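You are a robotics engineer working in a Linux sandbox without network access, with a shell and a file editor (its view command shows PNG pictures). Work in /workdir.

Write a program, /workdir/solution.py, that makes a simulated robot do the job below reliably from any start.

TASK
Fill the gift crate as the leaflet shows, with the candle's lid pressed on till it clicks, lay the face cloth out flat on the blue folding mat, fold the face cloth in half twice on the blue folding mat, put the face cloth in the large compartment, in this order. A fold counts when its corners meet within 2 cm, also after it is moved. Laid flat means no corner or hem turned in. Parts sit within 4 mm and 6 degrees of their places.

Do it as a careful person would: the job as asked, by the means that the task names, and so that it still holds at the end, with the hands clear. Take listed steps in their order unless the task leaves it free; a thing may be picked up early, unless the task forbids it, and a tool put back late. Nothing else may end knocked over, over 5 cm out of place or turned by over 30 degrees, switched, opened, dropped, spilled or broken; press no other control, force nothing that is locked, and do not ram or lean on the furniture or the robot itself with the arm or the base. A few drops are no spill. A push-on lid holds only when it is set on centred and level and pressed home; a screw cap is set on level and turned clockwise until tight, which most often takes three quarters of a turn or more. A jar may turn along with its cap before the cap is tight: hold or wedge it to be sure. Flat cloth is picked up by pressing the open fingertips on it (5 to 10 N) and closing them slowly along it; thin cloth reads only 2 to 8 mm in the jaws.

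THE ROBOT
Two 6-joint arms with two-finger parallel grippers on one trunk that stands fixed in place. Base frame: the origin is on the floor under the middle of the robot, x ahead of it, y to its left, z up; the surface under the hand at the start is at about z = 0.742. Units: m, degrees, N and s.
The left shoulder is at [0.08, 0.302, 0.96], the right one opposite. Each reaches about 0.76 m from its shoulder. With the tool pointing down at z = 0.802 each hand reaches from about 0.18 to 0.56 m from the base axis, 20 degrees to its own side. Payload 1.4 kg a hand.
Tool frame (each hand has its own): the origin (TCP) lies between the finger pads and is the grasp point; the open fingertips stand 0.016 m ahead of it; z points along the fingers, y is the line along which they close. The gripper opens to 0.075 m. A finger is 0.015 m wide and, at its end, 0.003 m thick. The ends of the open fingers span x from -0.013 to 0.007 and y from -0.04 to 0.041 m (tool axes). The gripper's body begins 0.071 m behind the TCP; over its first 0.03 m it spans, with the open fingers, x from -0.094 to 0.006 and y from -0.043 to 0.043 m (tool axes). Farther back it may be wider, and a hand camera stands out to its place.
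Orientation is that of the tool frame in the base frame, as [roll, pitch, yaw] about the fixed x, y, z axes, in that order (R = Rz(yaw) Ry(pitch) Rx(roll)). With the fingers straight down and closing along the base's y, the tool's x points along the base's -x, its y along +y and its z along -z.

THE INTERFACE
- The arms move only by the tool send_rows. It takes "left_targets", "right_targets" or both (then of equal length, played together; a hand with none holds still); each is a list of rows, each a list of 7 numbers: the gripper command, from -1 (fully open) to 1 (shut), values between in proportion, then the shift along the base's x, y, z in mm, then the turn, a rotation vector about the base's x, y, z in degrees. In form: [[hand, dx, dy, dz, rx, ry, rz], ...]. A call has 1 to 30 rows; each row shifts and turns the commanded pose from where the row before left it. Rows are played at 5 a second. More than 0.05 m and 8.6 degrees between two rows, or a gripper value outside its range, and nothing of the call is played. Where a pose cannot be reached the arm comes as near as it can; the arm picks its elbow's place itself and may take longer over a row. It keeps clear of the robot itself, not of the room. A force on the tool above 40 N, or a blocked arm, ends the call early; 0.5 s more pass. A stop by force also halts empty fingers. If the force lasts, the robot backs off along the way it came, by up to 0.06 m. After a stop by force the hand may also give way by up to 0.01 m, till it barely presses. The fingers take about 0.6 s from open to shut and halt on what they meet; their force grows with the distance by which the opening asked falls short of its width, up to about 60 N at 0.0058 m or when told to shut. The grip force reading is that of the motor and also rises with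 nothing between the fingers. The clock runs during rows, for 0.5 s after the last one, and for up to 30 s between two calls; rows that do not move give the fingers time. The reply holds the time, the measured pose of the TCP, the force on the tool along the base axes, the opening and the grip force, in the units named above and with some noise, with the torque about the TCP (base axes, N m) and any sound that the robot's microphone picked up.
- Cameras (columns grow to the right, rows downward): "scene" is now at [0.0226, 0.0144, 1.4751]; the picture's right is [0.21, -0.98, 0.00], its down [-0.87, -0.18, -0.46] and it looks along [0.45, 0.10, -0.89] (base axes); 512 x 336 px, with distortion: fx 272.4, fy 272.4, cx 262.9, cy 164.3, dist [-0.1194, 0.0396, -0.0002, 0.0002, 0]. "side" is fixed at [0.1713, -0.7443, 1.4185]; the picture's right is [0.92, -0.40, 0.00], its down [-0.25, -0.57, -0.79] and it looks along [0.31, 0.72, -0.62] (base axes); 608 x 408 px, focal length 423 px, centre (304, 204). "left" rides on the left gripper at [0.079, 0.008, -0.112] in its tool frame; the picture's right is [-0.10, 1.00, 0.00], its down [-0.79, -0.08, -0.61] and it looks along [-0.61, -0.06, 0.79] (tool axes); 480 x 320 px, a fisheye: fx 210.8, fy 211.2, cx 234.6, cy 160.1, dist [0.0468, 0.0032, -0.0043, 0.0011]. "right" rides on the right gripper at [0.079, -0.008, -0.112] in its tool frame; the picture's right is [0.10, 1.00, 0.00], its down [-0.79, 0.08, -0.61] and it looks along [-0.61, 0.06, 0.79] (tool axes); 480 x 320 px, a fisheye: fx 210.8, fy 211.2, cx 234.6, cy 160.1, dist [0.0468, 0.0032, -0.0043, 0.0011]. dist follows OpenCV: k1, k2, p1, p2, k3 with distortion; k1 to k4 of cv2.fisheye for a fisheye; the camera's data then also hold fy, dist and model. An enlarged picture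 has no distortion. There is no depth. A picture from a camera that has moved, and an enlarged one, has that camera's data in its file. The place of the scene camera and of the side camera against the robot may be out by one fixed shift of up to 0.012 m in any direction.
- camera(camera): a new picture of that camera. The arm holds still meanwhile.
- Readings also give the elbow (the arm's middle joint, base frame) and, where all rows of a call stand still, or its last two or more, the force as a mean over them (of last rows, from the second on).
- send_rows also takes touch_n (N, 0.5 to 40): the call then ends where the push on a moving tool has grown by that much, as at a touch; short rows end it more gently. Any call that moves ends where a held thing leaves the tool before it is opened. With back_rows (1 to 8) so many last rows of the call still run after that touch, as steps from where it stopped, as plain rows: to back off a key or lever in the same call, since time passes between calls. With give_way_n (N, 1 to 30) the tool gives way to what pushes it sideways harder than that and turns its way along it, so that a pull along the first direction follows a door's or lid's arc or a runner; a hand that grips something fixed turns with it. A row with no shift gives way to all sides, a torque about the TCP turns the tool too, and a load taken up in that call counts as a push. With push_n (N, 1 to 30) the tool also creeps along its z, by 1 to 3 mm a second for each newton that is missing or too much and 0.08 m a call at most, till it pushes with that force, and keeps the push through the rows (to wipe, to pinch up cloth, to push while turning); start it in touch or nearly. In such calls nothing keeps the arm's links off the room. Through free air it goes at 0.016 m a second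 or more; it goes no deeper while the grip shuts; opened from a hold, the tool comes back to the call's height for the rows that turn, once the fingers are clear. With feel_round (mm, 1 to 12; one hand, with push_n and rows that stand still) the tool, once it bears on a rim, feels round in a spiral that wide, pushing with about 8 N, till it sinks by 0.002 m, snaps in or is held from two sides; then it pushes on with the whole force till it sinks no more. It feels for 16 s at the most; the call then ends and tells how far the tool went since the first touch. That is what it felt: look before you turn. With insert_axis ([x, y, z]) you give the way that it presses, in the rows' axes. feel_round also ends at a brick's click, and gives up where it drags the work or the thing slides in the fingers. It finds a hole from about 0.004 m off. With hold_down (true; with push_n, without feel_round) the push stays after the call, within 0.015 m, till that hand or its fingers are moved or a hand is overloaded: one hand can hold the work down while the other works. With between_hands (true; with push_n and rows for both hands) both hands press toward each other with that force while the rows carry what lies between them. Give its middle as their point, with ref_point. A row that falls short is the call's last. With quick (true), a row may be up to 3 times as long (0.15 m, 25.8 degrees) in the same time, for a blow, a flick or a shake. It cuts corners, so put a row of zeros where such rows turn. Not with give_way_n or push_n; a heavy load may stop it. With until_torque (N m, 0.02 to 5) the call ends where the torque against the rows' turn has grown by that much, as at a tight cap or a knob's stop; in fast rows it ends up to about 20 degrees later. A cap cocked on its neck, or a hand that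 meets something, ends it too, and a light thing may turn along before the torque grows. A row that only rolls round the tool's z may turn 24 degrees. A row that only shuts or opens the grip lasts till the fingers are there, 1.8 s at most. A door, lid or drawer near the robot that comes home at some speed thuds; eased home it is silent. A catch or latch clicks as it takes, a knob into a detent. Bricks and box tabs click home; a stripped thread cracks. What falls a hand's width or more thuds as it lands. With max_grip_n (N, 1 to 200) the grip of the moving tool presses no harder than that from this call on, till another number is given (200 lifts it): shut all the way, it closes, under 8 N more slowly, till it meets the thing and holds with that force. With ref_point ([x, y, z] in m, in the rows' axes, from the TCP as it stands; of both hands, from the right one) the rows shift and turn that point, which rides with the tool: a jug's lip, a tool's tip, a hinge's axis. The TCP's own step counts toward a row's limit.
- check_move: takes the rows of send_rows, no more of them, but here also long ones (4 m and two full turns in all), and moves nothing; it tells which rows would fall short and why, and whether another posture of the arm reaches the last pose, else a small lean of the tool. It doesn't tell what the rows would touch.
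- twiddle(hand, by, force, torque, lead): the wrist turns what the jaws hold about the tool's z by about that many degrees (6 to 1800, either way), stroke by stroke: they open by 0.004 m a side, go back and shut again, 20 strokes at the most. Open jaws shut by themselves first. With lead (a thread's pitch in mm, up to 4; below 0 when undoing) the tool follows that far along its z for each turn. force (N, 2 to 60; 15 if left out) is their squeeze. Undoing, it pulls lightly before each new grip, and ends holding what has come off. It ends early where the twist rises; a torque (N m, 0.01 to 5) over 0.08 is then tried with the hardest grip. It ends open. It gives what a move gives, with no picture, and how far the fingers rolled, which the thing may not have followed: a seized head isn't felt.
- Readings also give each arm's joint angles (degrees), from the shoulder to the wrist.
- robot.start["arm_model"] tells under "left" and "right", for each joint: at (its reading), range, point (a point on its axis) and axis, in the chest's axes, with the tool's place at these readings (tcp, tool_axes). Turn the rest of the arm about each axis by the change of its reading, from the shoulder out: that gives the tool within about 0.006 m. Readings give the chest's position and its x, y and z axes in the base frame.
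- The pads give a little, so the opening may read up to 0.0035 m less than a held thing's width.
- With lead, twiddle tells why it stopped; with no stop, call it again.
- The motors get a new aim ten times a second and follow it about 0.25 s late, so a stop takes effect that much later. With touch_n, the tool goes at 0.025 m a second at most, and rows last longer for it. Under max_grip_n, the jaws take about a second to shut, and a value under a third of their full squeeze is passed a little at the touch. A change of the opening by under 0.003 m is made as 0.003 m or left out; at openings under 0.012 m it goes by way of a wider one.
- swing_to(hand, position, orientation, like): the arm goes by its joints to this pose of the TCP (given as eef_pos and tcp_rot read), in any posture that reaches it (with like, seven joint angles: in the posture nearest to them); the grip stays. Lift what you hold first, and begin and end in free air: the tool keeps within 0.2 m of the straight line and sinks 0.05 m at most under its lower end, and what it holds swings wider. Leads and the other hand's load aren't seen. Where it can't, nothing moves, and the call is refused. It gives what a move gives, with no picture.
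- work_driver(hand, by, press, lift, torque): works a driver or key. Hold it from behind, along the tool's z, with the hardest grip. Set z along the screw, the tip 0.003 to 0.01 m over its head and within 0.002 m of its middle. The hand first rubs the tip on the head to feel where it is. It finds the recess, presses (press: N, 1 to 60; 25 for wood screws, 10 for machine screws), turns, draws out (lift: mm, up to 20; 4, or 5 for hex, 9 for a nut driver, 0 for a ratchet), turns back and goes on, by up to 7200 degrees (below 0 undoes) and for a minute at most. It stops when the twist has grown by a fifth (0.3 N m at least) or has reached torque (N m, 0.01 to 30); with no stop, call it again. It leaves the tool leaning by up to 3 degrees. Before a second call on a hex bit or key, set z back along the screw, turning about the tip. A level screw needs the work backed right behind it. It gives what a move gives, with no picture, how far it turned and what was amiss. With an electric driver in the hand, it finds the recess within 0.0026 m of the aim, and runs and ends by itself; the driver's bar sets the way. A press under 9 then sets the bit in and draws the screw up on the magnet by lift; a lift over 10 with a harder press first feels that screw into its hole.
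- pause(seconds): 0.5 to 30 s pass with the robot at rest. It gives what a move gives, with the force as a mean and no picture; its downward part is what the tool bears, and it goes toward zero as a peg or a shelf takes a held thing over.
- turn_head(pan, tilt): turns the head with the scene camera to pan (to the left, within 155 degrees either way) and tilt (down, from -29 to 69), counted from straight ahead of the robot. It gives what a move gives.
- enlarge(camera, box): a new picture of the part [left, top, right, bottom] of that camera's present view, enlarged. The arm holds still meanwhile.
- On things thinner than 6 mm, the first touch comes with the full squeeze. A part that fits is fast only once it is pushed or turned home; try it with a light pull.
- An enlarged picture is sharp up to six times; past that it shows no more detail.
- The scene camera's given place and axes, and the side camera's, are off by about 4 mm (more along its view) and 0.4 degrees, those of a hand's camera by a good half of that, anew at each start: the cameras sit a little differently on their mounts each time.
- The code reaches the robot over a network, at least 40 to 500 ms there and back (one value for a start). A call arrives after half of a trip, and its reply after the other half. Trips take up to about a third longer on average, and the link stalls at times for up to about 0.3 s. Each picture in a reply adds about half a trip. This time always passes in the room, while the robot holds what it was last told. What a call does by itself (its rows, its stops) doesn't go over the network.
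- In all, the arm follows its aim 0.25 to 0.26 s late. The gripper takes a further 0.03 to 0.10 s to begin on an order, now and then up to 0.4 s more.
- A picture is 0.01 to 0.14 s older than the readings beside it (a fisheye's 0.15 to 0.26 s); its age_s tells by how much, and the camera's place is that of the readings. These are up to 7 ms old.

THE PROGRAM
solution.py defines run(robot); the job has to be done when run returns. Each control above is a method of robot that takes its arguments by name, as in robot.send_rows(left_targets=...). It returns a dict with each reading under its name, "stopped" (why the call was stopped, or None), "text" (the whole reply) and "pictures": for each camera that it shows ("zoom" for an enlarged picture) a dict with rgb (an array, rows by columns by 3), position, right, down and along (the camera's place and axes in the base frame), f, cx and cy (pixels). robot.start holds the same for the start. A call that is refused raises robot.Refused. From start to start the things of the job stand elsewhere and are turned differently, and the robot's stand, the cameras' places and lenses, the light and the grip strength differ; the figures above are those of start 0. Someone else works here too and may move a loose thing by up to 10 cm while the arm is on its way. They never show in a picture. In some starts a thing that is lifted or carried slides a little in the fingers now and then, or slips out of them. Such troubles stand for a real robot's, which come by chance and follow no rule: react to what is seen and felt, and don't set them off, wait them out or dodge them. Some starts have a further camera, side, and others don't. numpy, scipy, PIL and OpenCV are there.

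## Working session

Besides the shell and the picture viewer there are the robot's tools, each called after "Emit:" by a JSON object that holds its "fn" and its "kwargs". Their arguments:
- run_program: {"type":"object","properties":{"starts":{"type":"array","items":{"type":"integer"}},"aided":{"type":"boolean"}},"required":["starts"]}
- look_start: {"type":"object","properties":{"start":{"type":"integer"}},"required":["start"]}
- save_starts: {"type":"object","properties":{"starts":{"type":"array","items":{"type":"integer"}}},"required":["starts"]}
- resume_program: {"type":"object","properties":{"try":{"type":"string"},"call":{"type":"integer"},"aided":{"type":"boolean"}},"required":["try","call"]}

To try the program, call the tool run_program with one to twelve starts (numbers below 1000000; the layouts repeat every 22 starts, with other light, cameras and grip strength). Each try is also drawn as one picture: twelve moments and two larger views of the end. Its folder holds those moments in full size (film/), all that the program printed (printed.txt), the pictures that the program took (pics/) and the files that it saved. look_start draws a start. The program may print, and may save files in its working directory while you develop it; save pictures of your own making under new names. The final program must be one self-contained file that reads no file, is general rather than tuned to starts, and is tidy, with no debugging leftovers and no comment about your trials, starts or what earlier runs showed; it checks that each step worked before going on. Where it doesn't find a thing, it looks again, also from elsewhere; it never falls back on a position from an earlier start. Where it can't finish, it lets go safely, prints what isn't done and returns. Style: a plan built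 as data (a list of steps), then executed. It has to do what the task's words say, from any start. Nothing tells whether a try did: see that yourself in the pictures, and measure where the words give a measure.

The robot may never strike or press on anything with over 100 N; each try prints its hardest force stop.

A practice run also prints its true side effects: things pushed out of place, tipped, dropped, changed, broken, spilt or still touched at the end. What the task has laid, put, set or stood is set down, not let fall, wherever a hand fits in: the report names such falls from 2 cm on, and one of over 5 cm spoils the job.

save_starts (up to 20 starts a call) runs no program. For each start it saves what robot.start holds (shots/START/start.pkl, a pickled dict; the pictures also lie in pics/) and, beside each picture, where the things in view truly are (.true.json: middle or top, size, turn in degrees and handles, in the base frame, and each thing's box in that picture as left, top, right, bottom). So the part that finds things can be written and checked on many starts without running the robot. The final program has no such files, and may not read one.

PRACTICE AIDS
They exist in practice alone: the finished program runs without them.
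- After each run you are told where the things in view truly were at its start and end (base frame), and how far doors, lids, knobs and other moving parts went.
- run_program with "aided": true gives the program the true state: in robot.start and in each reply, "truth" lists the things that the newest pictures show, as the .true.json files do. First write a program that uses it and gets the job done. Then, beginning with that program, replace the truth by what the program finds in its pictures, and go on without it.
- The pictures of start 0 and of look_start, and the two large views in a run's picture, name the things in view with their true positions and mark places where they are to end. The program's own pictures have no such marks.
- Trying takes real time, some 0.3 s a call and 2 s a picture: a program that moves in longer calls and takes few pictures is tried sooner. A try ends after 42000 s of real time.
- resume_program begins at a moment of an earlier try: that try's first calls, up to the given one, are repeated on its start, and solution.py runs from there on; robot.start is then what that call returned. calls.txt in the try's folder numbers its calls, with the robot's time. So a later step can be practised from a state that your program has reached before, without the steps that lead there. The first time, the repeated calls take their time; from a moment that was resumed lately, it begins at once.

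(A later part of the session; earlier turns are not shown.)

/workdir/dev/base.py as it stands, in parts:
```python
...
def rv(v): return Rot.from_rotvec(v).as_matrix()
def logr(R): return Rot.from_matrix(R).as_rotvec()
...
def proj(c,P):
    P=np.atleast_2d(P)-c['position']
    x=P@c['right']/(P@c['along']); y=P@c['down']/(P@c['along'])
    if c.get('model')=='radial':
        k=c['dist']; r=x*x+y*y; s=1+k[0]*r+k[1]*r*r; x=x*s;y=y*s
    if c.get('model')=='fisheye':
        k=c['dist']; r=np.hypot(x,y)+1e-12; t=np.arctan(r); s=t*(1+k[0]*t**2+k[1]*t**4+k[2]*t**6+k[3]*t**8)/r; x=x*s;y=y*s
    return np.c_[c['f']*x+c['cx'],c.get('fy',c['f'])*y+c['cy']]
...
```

```bash
cd /workdir; cat > dev/cal1.py <<'E'
import sys; sys.path.insert(0,'dev')
from base import *
from scipy.optimize import least_squares
np.set_printoptions(precision=2,suppress=True,linewidth=190)
D=pickle.load(open('dev/cal.pkl','rb'))
J=[0,1,3,4,5,6]
def fk(m,q):
    R=np.eye(3);t=np.zeros(3);P=[];A=[]
    for k,j in enumerate(J):
        a=np.array(m['axis'][j]);a/=np.linalg.norm(a);p=np.array(m['point'][j])
        P.append(R@p+t);A.append(R@a)
        Q=rv(a*np.radians(q[k]-m['at'][j])); t=t+R@(p-Q@p); R=R@Q
    u,_,v=np.linalg.svd(np.array(m['tool_axes']).T)
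    return R@m['tcp']+t+[0,0,.96],R@u@v,np.array(P)+[0,0,.96],np.array(A)
def grav(m,q):
    p,R,P,A=fk(m,q)
    ms=[(1,(P[1]+P[2])/2,1.4),(2,(P[2]+P[3])/2,1.0),(3,(P[3]+P[4])/2,.47),(4,P[5],.4),(5,p+R@[-.04,0,-.10],.6)]
    tau=np.zeros(6)
    for k,c,w in ms:
        for j in range(k+1): tau[j]+=A[j]@np.cross(c-P[j],[0,0,-9.81*w])
    return tau
if __name__=='__main__':
 for variant in ('off+base','off+tool','off+both','off+both+sag','off+base+sag','off+tool+sag'):
  print(variant)
  for s in(3,7,9):
   for h in('right','left'):
    d=[x for x in D if x['s']==s and x['h']==h and np.linalg.norm(x['pt']-x['pr'])<.03]
    for x in d: x['q6']=np.array(x['q'])[J]; x['fk']=fk(x['model'],x['q6']); x['tau']=grav(x['model'],x['q6'])
    sig=np.r_[[3]*6,[30 if('base' in variant or 'both' in variant) else .01]*3,[30 if('tool' in variant or 'both' in variant) else 2]*3,[.3]*3,np.array([.2,.2,.5,1])*(1 if 'sag' in variant else 1e-4)]
    def res(z,pri=True):
        o=[]
        for x in d:
            p,R,_,_=fk(x['model'],x['q6']+z[:6]+np.r_[0,z[15:19],0]*x['tau']); p0,R0=x['fk'][:2]
            p=p+z[6:9]/1000+R@z[9:12]/1000; R=R@rv(np.radians(z[12:15]))
            o.append(np.r_[(p-p0-x['pt']+x['pr'])*1000,np.degrees(logr(R@R0.T@x['Rr']@x['Rt'].T))])
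        o=np.array(o)
        return np.r_[(o/np.r_[[.5]*3,[.15]*3]).ravel(),z/sig] if pri else o
    z=least_squares(res,np.zeros(len(sig)),x_scale=sig).x
    print(s,h[0],'rms',res(z,0).std(0),'off',z[:6],'base',z[6:9].round(1),'tool',z[9:12].round(1),z[15:] if 'sag' in variant else '')
 print([np.round((x['fk'][0]-x['pr'])*1000,1) for x in d])
E
python3 dev/cal1.py
```

```text
off+base
3 r rms [0.82 0.66 1.14 0.19 0.12 0.18] off [ 0.08  0.04  0.72  0.37  0.63 -2.58] base [ 5.2  2.5 -0.3] tool [ 1.7 -3.4  0.2] 
3 l rms [0.33 0.47 0.39 0.09 0.11 0.18] off [-0.44 -0.31 -0.14 -1.71  0.51 -1.83] base [-8.8 -4.7 -3.8] tool [ 1.3 -0.  -0.6] 
7 r rms [0.45 0.78 0.62 0.13 0.09 0.15] off [-0.32 -0.06  0.31 -0.14  0.27  1.19] base [-0.3  1.9 -1.2] tool [-4.   0.5  3.3] 
7 l rms [0.56 0.48 0.71 0.12 0.14 0.12] off [-0.65  0.24  0.28  0.85  0.39 -0.36] base [ 2.  -4.2 -3.2] tool [ 0.6 -1.2 -0.8] 
9 r rms [0.49 0.82 0.91 0.11 0.14 0.13] off [-0.51 -0.48  0.75  4.26 -0.03 -1.45] base [19.3  3.3 -6.7] tool [-0.7  1.7 -1.4] 
9 l rms [0.64 0.5  0.68 0.12 0.15 0.13] off [-0.36 -0.15  0.22  3.11  1.4  -3.31] base [10.5 -7.  -6.3] tool [ 3.6  1.3 -5.8] 
off+tool
3 r rms [1.12 1.41 1.01 0.2  0.13 0.18] off [-0.15  1.03 -0.86  0.75  0.63 -2.77] base [0. 0. 0.] tool [ 1.6 -3.2  0.1] 
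3 l rms [0.55 1.46 0.78 0.18 0.11 0.18] off [ 0.74 -1.25  1.65 -2.56  0.64 -0.74] base [-0. -0. -0.] tool [2.2 0.1 1.1] 
7 r rms [0.49 0.88 0.6  0.14 0.08 0.15] off [-0.09  0.09  0.19 -0.14  0.28  1.39] base [-0.  0. -0.] tool [-3.8  0.4  4. ] 
7 l rms [0.63 0.62 0.69 0.12 0.13 0.11] off [-0.39  1.24 -0.95  1.06  0.43 -0.14] base [ 0. -0. -0.] tool [ 0.9 -1.3  0.3] 
9 r rms [1.46 4.25 1.78 0.25 0.2  0.13] off [-1.23  2.99 -3.85  4.85  0.33 -2.19] base [ 0.  0. -0.] tool [-1.   2.   0.7] 
9 l rms [0.94 1.11 0.83 0.12 0.16 0.13] off [-0.3   2.71 -3.37  3.73  1.43 -3.24] base [ 0. -0.  0.] tool [ 3.9  1.1 -4.3] 
off+both
3 r rms [0.82 0.66 1.14 0.19 0.12 0.18] off [ 0.09  0.05  0.72  0.36  0.63 -2.52] base [ 5.2  2.5 -0.1] tool [ 1.8 -3.5  0.3] 
3 l rms [0.33 0.47 0.39 0.09 0.11 0.18] off [-0.44 -0.3  -0.14 -1.72  0.51 -1.83] base [-8.8 -4.7 -3.9] tool [ 1.3 -0.  -0.8] 
7 r rms [0.45 0.78 0.62 0.13 0.09 0.15] off [-0.33 -0.09  0.37 -0.17  0.27  1.17] base [-0.4  2.  -0.8] tool [-4.   0.5  3.7] 
7 l rms [0.56 0.48 0.71 0.12 0.14 0.12] off [-0.66  0.22  0.31  0.84  0.39 -0.39] base [ 2.  -4.3 -3.4] tool [ 0.6 -1.3 -1. ] 
9 r rms [0.48 0.82 0.91 0.11 0.14 0.13] off [-0.51 -0.49  0.72  4.29 -0.03 -1.48] base [19.3  3.2 -7.1] tool [-0.8  1.7 -1.6] 
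9 l rms [0.59 0.48 0.69 0.12 0.15 0.13] off [-0.39 -0.28  0.42  3.03  1.39 -3.32] base [11.1 -7.7 -7.9] tool [ 3.5  1.5 -7.4] 
off+both+sag
3 r rms [0.7  0.66 0.87 0.17 0.12 0.18] off [ 0.13 -2.07  2.49  0.95  0.54 -2.49] base [ 5.9  2.8 -5.3] tool [ 1.8 -3.5  1.3] [ 0.13 -0.4   0.68 -0.49]
3 l rms [0.29 0.33 0.37 0.08 0.05 0.17] off [-0.46 -0.92  0.18 -1.83  0.45 -1.85] base [-8.6 -4.8 -3. ] tool [1.5 0.1 1.1] [ 0.05 -0.05  0.58  0.12]
7 r rms [0.42 0.73 0.62 0.13 0.07 0.15] off [-0.33 -0.74  0.79 -0.19  0.24  1.16] base [-0.3  2.1 -0.9] tool [-3.9  0.4  5. ] [ 0.04 -0.08  0.38 -0.33]
7 l rms [0.53 0.41 0.63 0.08 0.06 0.12] off [-0.66  0.27  0.95  0.74  0.32 -0.39] base [ 1.3 -3.6 -1.8] tool [ 0.8 -1.1  1.1] [ 0.01 -0.2   0.8   0.34]
9 r rms [0.47 0.77 0.83 0.1  0.12 0.13] off [-0.5  -1.38  1.53  4.38 -0.09 -1.48] base [19.4  3.3 -7.7] tool [-0.6  1.6 -0.1] [ 0.06 -0.19  0.53 -0.23]
9 l rms [0.51 0.4  0.63 0.09 0.07 0.14] off [-0.41 -0.16  0.93  2.89  1.32 -3.34] base [10.2 -7.2 -6.3] tool [ 3.8  1.6 -5.3] [ 0.   -0.18  0.83  0.15]
off+base+sag
3 r rms [0.71 0.66 0.87 0.17 0.11 0.18] off [ 0.11 -2.09  2.49  1.    0.54 -2.56] base [ 5.9  2.8 -5.9] tool [ 1.8 -3.4  1. ] [ 0.13 -0.4   0.65 -0.52]
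3 l rms [0.28 0.34 0.36 0.09 0.05 0.17] off [-0.47 -0.99  0.25 -1.8   0.45 -1.86] base [-8.4 -5.  -3.5] tool [1.4 0.1 0.7] [ 0.05 -0.06  0.54  0.07]
7 r rms [0.44 0.73 0.61 0.14 0.07 0.15] off [-0.32 -0.7   0.74 -0.09  0.23  1.18] base [-0.2  2.  -2. ] tool [-3.9  0.4  3.9] [ 0.05 -0.09  0.28 -0.56]
7 l rms [0.52 0.42 0.63 0.09 0.07 0.12] off [-0.67  0.19  1.04  0.75  0.32 -0.38] base [ 1.4 -3.9 -2.4] tool [ 0.7 -1.1  0.7] [ 0.01 -0.21  0.77  0.28]
9 r rms [0.46 0.78 0.83 0.1  0.12 0.13] off [-0.49 -1.37  1.54  4.37 -0.09 -1.45] base [19.4  3.3 -7.5] tool [-0.5  1.5 -0. ] [ 0.06 -0.19  0.54 -0.24]
9 l rms [0.53 0.4  0.65 0.08 0.06 0.14] off [-0.38  0.1   0.65  2.83  1.31 -3.34] base [ 9.6 -6.7 -4.2] tool [ 3.9  1.5 -3.5] [-0.01 -0.15  0.95  0.45]
off+tool+sag
3 r rms [1.15 1.23 0.84 0.18 0.13 0.18] off [-0.12  0.79  0.77  0.85  0.56 -2.72] base [0. 0. 0.] tool [ 2.  -3.5  1.5] [ 0.02 -0.39  0.7  -0.56]
3 l rms [0.38 1.29 0.71 0.13 0.13 0.18] off [ 0.73 -2.69  1.44 -2.25  0.58 -0.75] base [-0. -0. -0.] tool [2.2 0.2 3.9] [0.13 0.04 0.49 1.4 ]
7 r rms [0.38 0.82 0.65 0.13 0.08 0.15] off [-0.1  -0.35  0.2  -0.17  0.25  1.37] base [-0.  0. -0.] tool [-3.8  0.5  5.4] [ 0.02  0.    0.4  -0.14]
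7 l rms [0.57 0.53 0.59 0.07 0.06 0.12] off [-0.4   1.3  -0.23  1.01  0.34 -0.14] base [ 0. -0.  0.] tool [ 1.1 -1.1  2. ] [-0.02 -0.17  0.84  0.2 ]
9 r rms [1.   4.1  0.94 0.25 0.26 0.13] off [-1.25  5.2  -2.99  4.99  0.19 -2.19] base [0. 0. 0.] tool [-0.3  1.8 -0.6] [-0.17 -0.32  0.55 -2.17]
9 l rms [0.74 0.98 0.65 0.08 0.09 0.13] off [-0.31  3.85 -2.87  3.6   1.32 -3.25] base [ 0. -0.  0.] tool [ 4.2  1.3 -3.4] [-0.12 -0.15  0.93 -0.34]
[array([-0.5,  0.2, -0.1]), array([-0.2, -0.6, -0.2]), array([-0.6, -0.6, -0.3]), array([-0.5, -0.7,  0. ]), array([0.3, 0.5, 0.1]), array([-0.6, -0. , -0.5]), array([-0.2,  0. ,  0.1]), array([-0.5,  0.1, -0.3]), array([-0. , -0.2, -0.3])]
```

```bash
cd /workdir; mkdir -p src; cat > src/a_geom.py <<'E'
"""Packs the bath gift crate as its leaflet shows, then spreads, folds and stows the face cloth.

The grid of the folding mat is the common frame: the head camera and both arms are calibrated
against it, and all poses below are in that frame (close to the base frame), in metres.
"""
from dataclasses import dataclass, field

import cv2
import numpy as np
from scipy import ndimage
from scipy.optimize import least_squares
from scipy.spatial import cKDTree

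cv2.setNumThreads(1)

HANDS = ("left", "right")
SIDE = {"left": 1.0, "right": -1.0}
EX, EY, UP = np.eye(3)


class Failed(Exception):
    """A step did not work."""


# ---------------------------------------------------------------- poses

def rotation(vector):
    return cv2.Rodrigues(np.asarray(vector, float))[0]


def rotvec(matrix):
    return cv2.Rodrigues(np.ascontiguousarray(matrix))[0].ravel()


def about(axis, degrees):
    return rotation(np.radians(degrees) * np.asarray(axis, float))


def norm(vector):
    return np.linalg.norm(vector, axis=-1)


def unit(vector):
    vector = np.asarray(vector, float)
    return vector / (norm(vector)[..., None] + 1e-12)


def wrap(angle, period=360.0):
    return (angle + period / 2) % period - period / 2


def bearing(vector):
    return np.degrees(np.arctan2(vector[1], vector[0]))


def direction(degrees):
    return np.array([np.cos(np.radians(degrees)), np.sin(np.radians(degrees)), 0.0])


def at_height(point, z):
    return np.array([point[0], point[1], z])


def orthonormal(matrix):
    u, _, vt = np.linalg.svd(matrix)
    return u @ vt


def attitude(heading, tilt=0.0, roll=0.0):
    """Tool axes with the fingers down, then tilted toward the heading and rolled about themselves."""
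    return about(UP, heading) @ about(EY, -tilt) @ np.diag([-1.0, 1.0, -1.0]) @ about(UP, roll)


class Pose:
    """A rigid placement. pose @ pose chains two of them, pose(points) places points."""

    def __init__(self, p=(0, 0, 0), R=None):
        self.p = np.array(p, float)
        self.R = np.eye(3) if R is None else R

    def __matmul__(self, other):
        return Pose(self.R @ other.p + self.p, self.R @ other.R)

    def __call__(self, points):
        return np.asarray(points, float) @ self.R.T + self.p

    def inv(self):
        return Pose(-self.R.T @ self.p, self.R.T)

    def local(self, points):
        return (np.asarray(points, float) - self.p) @ self.R

    def shifted(self, offset):
        return Pose(self.p + offset, self.R)

    def raised(self, height):
        return self.shifted(UP * height)

    def at_height(self, z):
        return Pose(at_height(self.p, z), self.R)

    def nudged(self, twist):
        """Moved by a shift and a rotation vector, both in its own axes."""
        return Pose(self(twist[:3]), self.R @ rotation(twist[3:6]))

    def twist_to(self, other):
        return np.r_[self.local(other.p), rotvec(self.R.T @ other.R)]

    def toward(self, other, share):
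        return self.nudged(share * self.twist_to(other))

    def angle_to(self, other):
        return np.degrees(norm(rotvec(self.R.T @ other.R)))

    @property
    def yaw(self):
        return bearing(self.R[:, 0])

    @property
    def lean(self):
        return np.degrees(np.arccos(np.clip(self.R[2, 2], -1, 1)))


def level(point, yaw=0.0):
    return Pose(point, about(UP, yaw))


# ---------------------------------------------------------------- arm kinematics

class Chain:
    """Closed-form kinematics of one arm (yaw, three pitches, wrist yaw, roll), from its arm model.

    Joint values are in radians, counted from the posture in which the model was given.
    """

    def __init__(self, model, chest):
        used = [i for i, axis in enumerate(model["axis"]) if norm(axis) > 0.5]
        self.axes = unit(np.array(model["axis"])[used])
        self.points = np.array(model["point"])[used] + chest
        self.tool = Pose(np.array(model["tcp"]) + chest, orthonormal(np.array(model["tool_axes"]).T))
        self.limits = np.radians(np.array(model["range"])[used] - np.array(model["at"])[used, None])
        self.base = self.points[0]
        self.side = unit(at_height(self.axes[1], 0))
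        self.axes[1:4] = self.side
        self.axes[5] = self.tool.R[:, 2] * np.sign(self.axes[5] @ self.tool.R[:, 2])
        self.out = np.cross(self.side, UP)
        roll_axis = self.tool.R[:, 2]
        wrist = self.points[5] + roll_axis * ((self.points[4] - self.points[5]) @ roll_axis)
        wrist -= self.side * ((wrist - self.base) @ self.side)
        self.points[4:] = wrist
        self.wrist = self.tool.local(wrist)
        flat = (self.points[1:5] - self.base) @ (UP + 1j * self.out)
        self.shoulder, self.links = flat[0], np.diff(flat)

    def frames(self, q):
        """The tool's pose, and a point and the direction of each joint's axis."""
        R, t = np.eye(3), np.zeros(3)
        points, axes = np.empty((6, 3)), np.empty((6, 3))
        for i in range(6):
            points[i], axes[i] = R @ self.points[i] + t, R @ self.axes[i]
            R = R @ rotation(self.axes[i] * q[i])
            t = points[i] - R @ self.points[i]
        return Pose(t, R) @ self.tool, points, axes

    def forward(self, q):
        return self.frames(q)[0]

    def jacobian(self, q):
        pose, points, axes = self.frames(q)
        return np.c_[np.cross(axes, pose.p - points), axes].T

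    def inverse(self, pose):
        """Joint values for the pose, and the least margin in degrees to a limit or a straight elbow."""
        wrist = pose(self.wrist) - self.base
        out = unit(at_height(wrist, 0))
        side, plane = np.array([-out[1], out[0], 0.0]), UP + 1j * out
        z, z0 = pose.R[:, 2], self.tool.R[:, 2]
        pitch = np.angle((z @ plane) / (z0 @ (UP + 1j * self.out)))
        span = wrist @ plane - self.shoulder - self.links[2] * np.exp(1j * pitch)
        upper, fore = np.abs(self.links[:2])
        cosine = (abs(span) ** 2 - upper ** 2 - fore ** 2) / (2 * upper * fore)
        bend = np.arccos(np.clip(cosine, -1, 1))
        lift = np.angle(span) - np.angle(upper + fore * np.exp(1j * bend))
        q = np.zeros(6)
        q[0] = np.arctan2(out @ self.side, out @ self.out) * self.axes[0, 2]
        q[1] = lift - np.angle(self.links[0])
        q[2] = lift + bend - np.angle(self.links[1]) - q[1]
        q[3] = pitch - q[1] - q[2]
        sense = np.sign(np.cross(self.axes[4], z0) @ self.side)
        q[4] = sense * (np.arcsin(np.clip(z @ side, -1, 1)) - np.arcsin(z0 @ self.side))
        R = rotation(self.axes[0] * q[0]) @ rotation(self.side * pitch) @ rotation(self.axes[4] * q[4])
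        rest = (R @ self.tool.R).T @ pose.R
        q[5] = np.arctan2(rest[1, 0], rest[0, 0]) * np.sign(self.axes[5] @ z0)
        margin = min((q - self.limits[:, 0]).min(), (self.limits[:, 1] - q).min(),
                     (bend - np.radians(8)) / 2 - 10 * max(cosine - 1, 0))
        return q, np.degrees(margin)
E
cat > dev/kp.py <<'E'
import sys,pickle; sys.path.insert(0,'src')
from a_geom import *
from scipy.spatial.transform import Rotation as Rot
np.set_printoptions(precision=2,suppress=True,linewidth=190)
rd=lambda r,h:Pose(r[h+'_eef_pos'],Rot.from_euler('xyz',r[h+'_tcp_rot'],degrees=True).as_matrix())
for s in (3,7,9):
  log=pickle.load(open(f'runs/004_start{s}/log.pkl','rb')); st=log[0][2]
  for h in HANDS:
    ch=Chain(st['arm_model'][h],np.array([0,0,.96])); cmd=rd(st,h); E=[];T=[];err=[]
    at=np.array(st['arm_model'][h]['at'])[[0,1,3,4,5,6]]
    for n,k,r in log:
        if h+'_targets' in k:
            for row in k[h+'_targets']: cmd=Pose(cmd.p+np.array(row[1:4])/1000,rotation(np.radians(row[4:]))@cmd.R)
            q,m=ch.inverse(rd(r,h)); qc,_=ch.inverse(cmd)
            err.append(np.r_[np.degrees(q)+at-np.array(r[h+'_joint angles'])[[0,1,3,4,5,6]],norm(ch.forward(q).p-rd(r,h).p)*1000])
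            if h+'_mean force' in r:
              E.append(np.degrees(qc-q)); T.append(-ch.jacobian(q).T@np.r_[r[h+'_mean force'],r[h+'_wrist_torque']])
    E=np.array(E);T=np.array(T)
    print(s,h,'ik err',abs(np.array(err)).max(0))
    print('   kp',np.array([np.polyfit(np.radians(E[:,j]),T[:,j],1)[0] for j in range(6)]),'corr',np.array([np.corrcoef(E[:,j],T[:,j])[0,1] for j in range(6)]))
    if s==9: print(np.c_[E,T])
print(ch.wrist,abs(ch.links),ch.shoulder)
E
python3 dev/kp.py
```

```text
3 left ik err [0.07 0.05 0.13 0.12 0.07 0.08 0.  ]
   kp [-30.47 -19.54 129.11   7.56  10.97  -0.74] corr [-0.51 -0.86  0.73  0.17  0.95 -0.23]
3 right ik err [0.05 0.08 0.15 0.09 0.08 0.06 0.  ]
   kp [ 15.12 -22.34  14.5    4.74   4.01  -3.51] corr [ 0.22 -0.4   0.11  0.08  0.44 -0.45]
7 left ik err [0.04 0.08 0.2  0.16 0.08 0.07 0.  ]
   kp [ 31.51 -22.68  71.05 -11.88   4.3    0.19] corr [ 0.31 -0.59  0.42 -0.17  0.58  0.03]
7 right ik err [0.07 0.1  0.13 0.11 0.08 0.05 0.  ]
   kp [-11.49 -18.5  -11.78  15.94   5.29  -0.91] corr [-0.2  -0.51 -0.09  0.24  0.69 -0.2 ]
9 left ik err [0.08 0.08 0.1  0.11 0.06 0.1  0.  ]
   kp [-34.18 -19.97  69.83  -9.49   7.92  -3.46] corr [-0.45 -0.73  0.36 -0.11  0.73 -0.48]
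[[-0.1   0.3  -0.08  0.08  0.36  0.32 -0.14 -0.26 -0.76 -0.58  0.05  0.06]
 [-0.13  0.15  0.26 -0.85 -0.43 -0.59  0.14 -0.36 -0.98 -0.71 -0.06 -0.03]
 [ 0.1  -0.5   0.64 -1.05  0.44 -0.38  0.1  -0.07  0.64  0.59  0.    0.09]
 [ 0.06 -0.21  0.09 -0.38 -0.52  0.55  0.04  0.04  0.81  0.64 -0.07 -0.09]
 [ 0.22 -0.25  0.31  0.09  0.56  0.91 -0.32 -0.05  0.49  0.45  0.2  -0.1 ]
 [ 0.04 -0.16  0.03 -0.27 -0.36 -0.35  0.04  0.08  0.82  0.6  -0.02  0.01]
 [ 0.1   0.47 -0.02 -0.15  0.39  0.5   0.03 -0.26 -0.84 -0.58 -0.01  0.03]]
9 right ik err [0.05 0.08 0.12 0.13 0.11 0.1  0.  ]
   kp [ 27.74 -28.87  50.5   -0.79   0.52   0.36] corr [ 0.6  -0.69  0.42 -0.01  0.07  0.07]
[[-0.37  0.21  0.13  0.37  0.21  0.29 -0.09 -0.27 -0.76 -0.56  0.03  0.06]
 [-0.01  0.2  -0.15 -0.6  -0.33 -0.68  0.07 -0.42 -1.07 -0.81 -0.03 -0.02]
 [-0.12 -0.16 -0.23 -0.34 -0.34  0.56 -0.02 -0.11  0.58  0.52 -0.04 -0.06]
 [ 0.05 -0.53  0.67 -0.4   0.45 -0.45 -0.03  0.15  0.67  0.53  0.03  0.03]
 [-0.15 -0.42  0.26  0.41  0.36  0.31 -0.13  0.16  0.98  0.8   0.08 -0.09]
 [-0.33 -0.32  0.33 -0.56 -0.58 -0.77 -0.18  0.    0.85  0.64  0.09 -0.03]
 [-0.14  0.02  0.54 -0.22  0.37  0.06 -0.02 -0.25 -0.9  -0.69  0.   -0.  ]
 [ 0.08 -0.22  0.6  -1.4   0.79 -0.09  0.02  0.02  0.54  0.32  0.01 -0.  ]
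 [-0.06 -0.07  0.31  0.35 -0.2  -0.62 -0.1   0.11 -0.31 -0.22  0.05 -0.02]
 [ 0.06 -0.31 -0.23  0.54  0.44  0.34  0.13 -0.41 -0.15  0.12 -0.07  0.06]
 [-0.06  0.53 -0.51 -0.53 -0.3  -0.58  0.23 -0.38 -1.07 -0.8  -0.1  -0.01]]
[-0.04  0.   -0.17] [0.26 0.25 0.07] (0.04090000000000005+0.02001424186556096j)
```

```bash
cd /workdir
cat > dev/col.py <<'E'
import pickle,json,glob,numpy as np,cv2,sys
sys.path.insert(0,'dev'); from base import proj
np.set_printoptions(precision=2,suppress=True,linewidth=190)
S={}
for s in range(40):
    st=pickle.load(open(f'shots/{s}/start.pkl','rb'))
    for cam in('scene',):
        c=st['pictures'][cam]; T={t['name']:t for t in json.load(open(f'shots/{s}/pics/000_{cam}.true.json'))['things']}
        hsv=cv2.cvtColor(cv2.GaussianBlur(c['rgb'].astype(np.float32)/255,(0,0),.6),cv2.COLOR_RGB2HSV)
        def add(n,P):
            u,v=proj(c,np.array(P))[0].astype(int)
            if 0<=u<512 and 0<=v<336 and hsv[v,u,1]>.1: S.setdefault(n,[]).append(hsv[v,u])
        m=np.array(T['blue folding mat']['top']); add('mat',m+[-.075,.075,0]); add('table',m+[.3,.3,0]);add('table',m+[-.19,.2,0])
        for n,t in T.items():
            if 'box' in t: add(n,np.array(t['centre'])+[0,0,.018 if n.split()[-1] in('bottle','stick','jar') else (-.01 if 'candle'==n.split()[-1] else 0)])
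    print(s,c['f'],st['pictures']['left']['f'],st['pictures']['left']['rgb'].shape,'side' in st['pictures'],end='; ')
print()
for n,v in S.items(): print(n,len(v),np.percentile(v,[10,50,90],axis=0).T.round(2).tolist())
E
python3 dev/col.py
```

```text
0 272.4 210.8 (320, 480, 3) True; 1 228.9 210.8 (320, 480, 3) True; 2 229.6 210.8 (320, 480, 3) True; 3 286.4 210.8 (320, 480, 3) True; 4 226.1 210.8 (320, 480, 3) True; 5 253.6 210.8 (320, 480, 3) True; 6 235.0 210.8 (320, 480, 3) True; 7 237.6 210.8 (320, 480, 3) True; 8 223.5 210.8 (320, 480, 3) True; 9 291.9 210.8 (320, 480, 3) True; 10 264.9 210.8 (320, 480, 3) True; 11 287.9 210.8 (320, 480, 3) True; 12 291.9 210.8 (320, 480, 3) True; 13 245.2 210.8 (320, 480, 3) True; 14 226.9 210.8 (320, 480, 3) True; 15 302.0 210.8 (320, 480, 3) True; 16 254.5 210.8 (320, 480, 3) True; 17 235.8 210.8 (320, 480, 3) True; 18 219.4 210.8 (320, 480, 3) True; 19 287.1 210.8 (320, 480, 3) True; 20 223.6 210.8 (320, 480, 3) True; 21 225.9 210.8 (320, 480, 3) True; 22 265.9 210.8 (320, 480, 3) True; 23 221.9 210.8 (320, 480, 3) True; 24 273.5 210.8 (320, 480, 3) True; 25 260.2 210.8 (320, 480, 3) True; 26 272.6 210.8 (320, 480, 3) True; 27 300.6 210.8 (320, 480, 3) True; 28 285.1 210.8 (320, 480, 3) True; 29 281.4 210.8 (320, 480, 3) True; 30 303.5 210.8 (320, 480, 3) True; 31 261.1 210.8 (320, 480, 3) True; 32 295.2 210.8 (320, 480, 3) True; 33 272.6 210.8 (320, 480, 3) True; 34 258.8 210.8 (320, 480, 3) True; 35 234.6 210.8 (320, 480, 3) True; 36 219.1 210.8 (320, 480, 3) True; 37 243.7 210.8 (320, 480, 3) True; 38 299.7 210.8 (320, 480, 3) True; 39 241.6 210.8 (320, 480, 3) True; 
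mat 40 [[212.8, 214.95, 215.69], [0.42, 0.46, 0.49], [0.44, 0.5, 0.58]]
table 75 [[101.07, 126.36, 144.23], [0.12, 0.14, 0.17], [0.49, 0.61, 0.68]]
lotion bottle 36 [[112.32, 119.95, 127.98], [0.3, 0.38, 0.45], [0.47, 0.55, 0.67]]
bath salts jar 37 [[260.85, 266.56, 273.66], [0.42, 0.47, 0.49], [0.44, 0.51, 0.61]]
travel candle 36 [[44.86, 51.42, 58.3], [0.2, 0.52, 0.62], [0.37, 0.45, 0.85]]
candle lid 37 [[42.25, 48.37, 50.95], [0.52, 0.59, 0.65], [0.5, 0.56, 0.64]]
face cloth 40 [[339.65, 343.47, 349.88], [0.31, 0.33, 0.37], [0.52, 0.69, 0.81]]
gift crate 39 [[34.11, 37.58, 41.29], [0.26, 0.32, 0.36], [0.71, 0.84, 0.92]]
crate divider 19 [[35.0, 40.64, 53.54], [0.12, 0.16, 0.21], [0.4, 0.52, 0.62]]
cork insert 9 [[27.81, 29.85, 31.95], [0.29, 0.48, 0.53], [0.44, 0.61, 0.75]]
shower gel bottle 36 [[210.45, 214.05, 215.64], [0.46, 0.59, 0.64], [0.51, 0.61, 0.71]]
lip balm stick 31 [[20.71, 22.72, 33.59], [0.26, 0.66, 0.73], [0.53, 0.64, 0.78]]
divider holder 15 [[28.74, 36.68, 42.35], [0.13, 0.19, 0.29], [0.3, 0.41, 0.57]]
```

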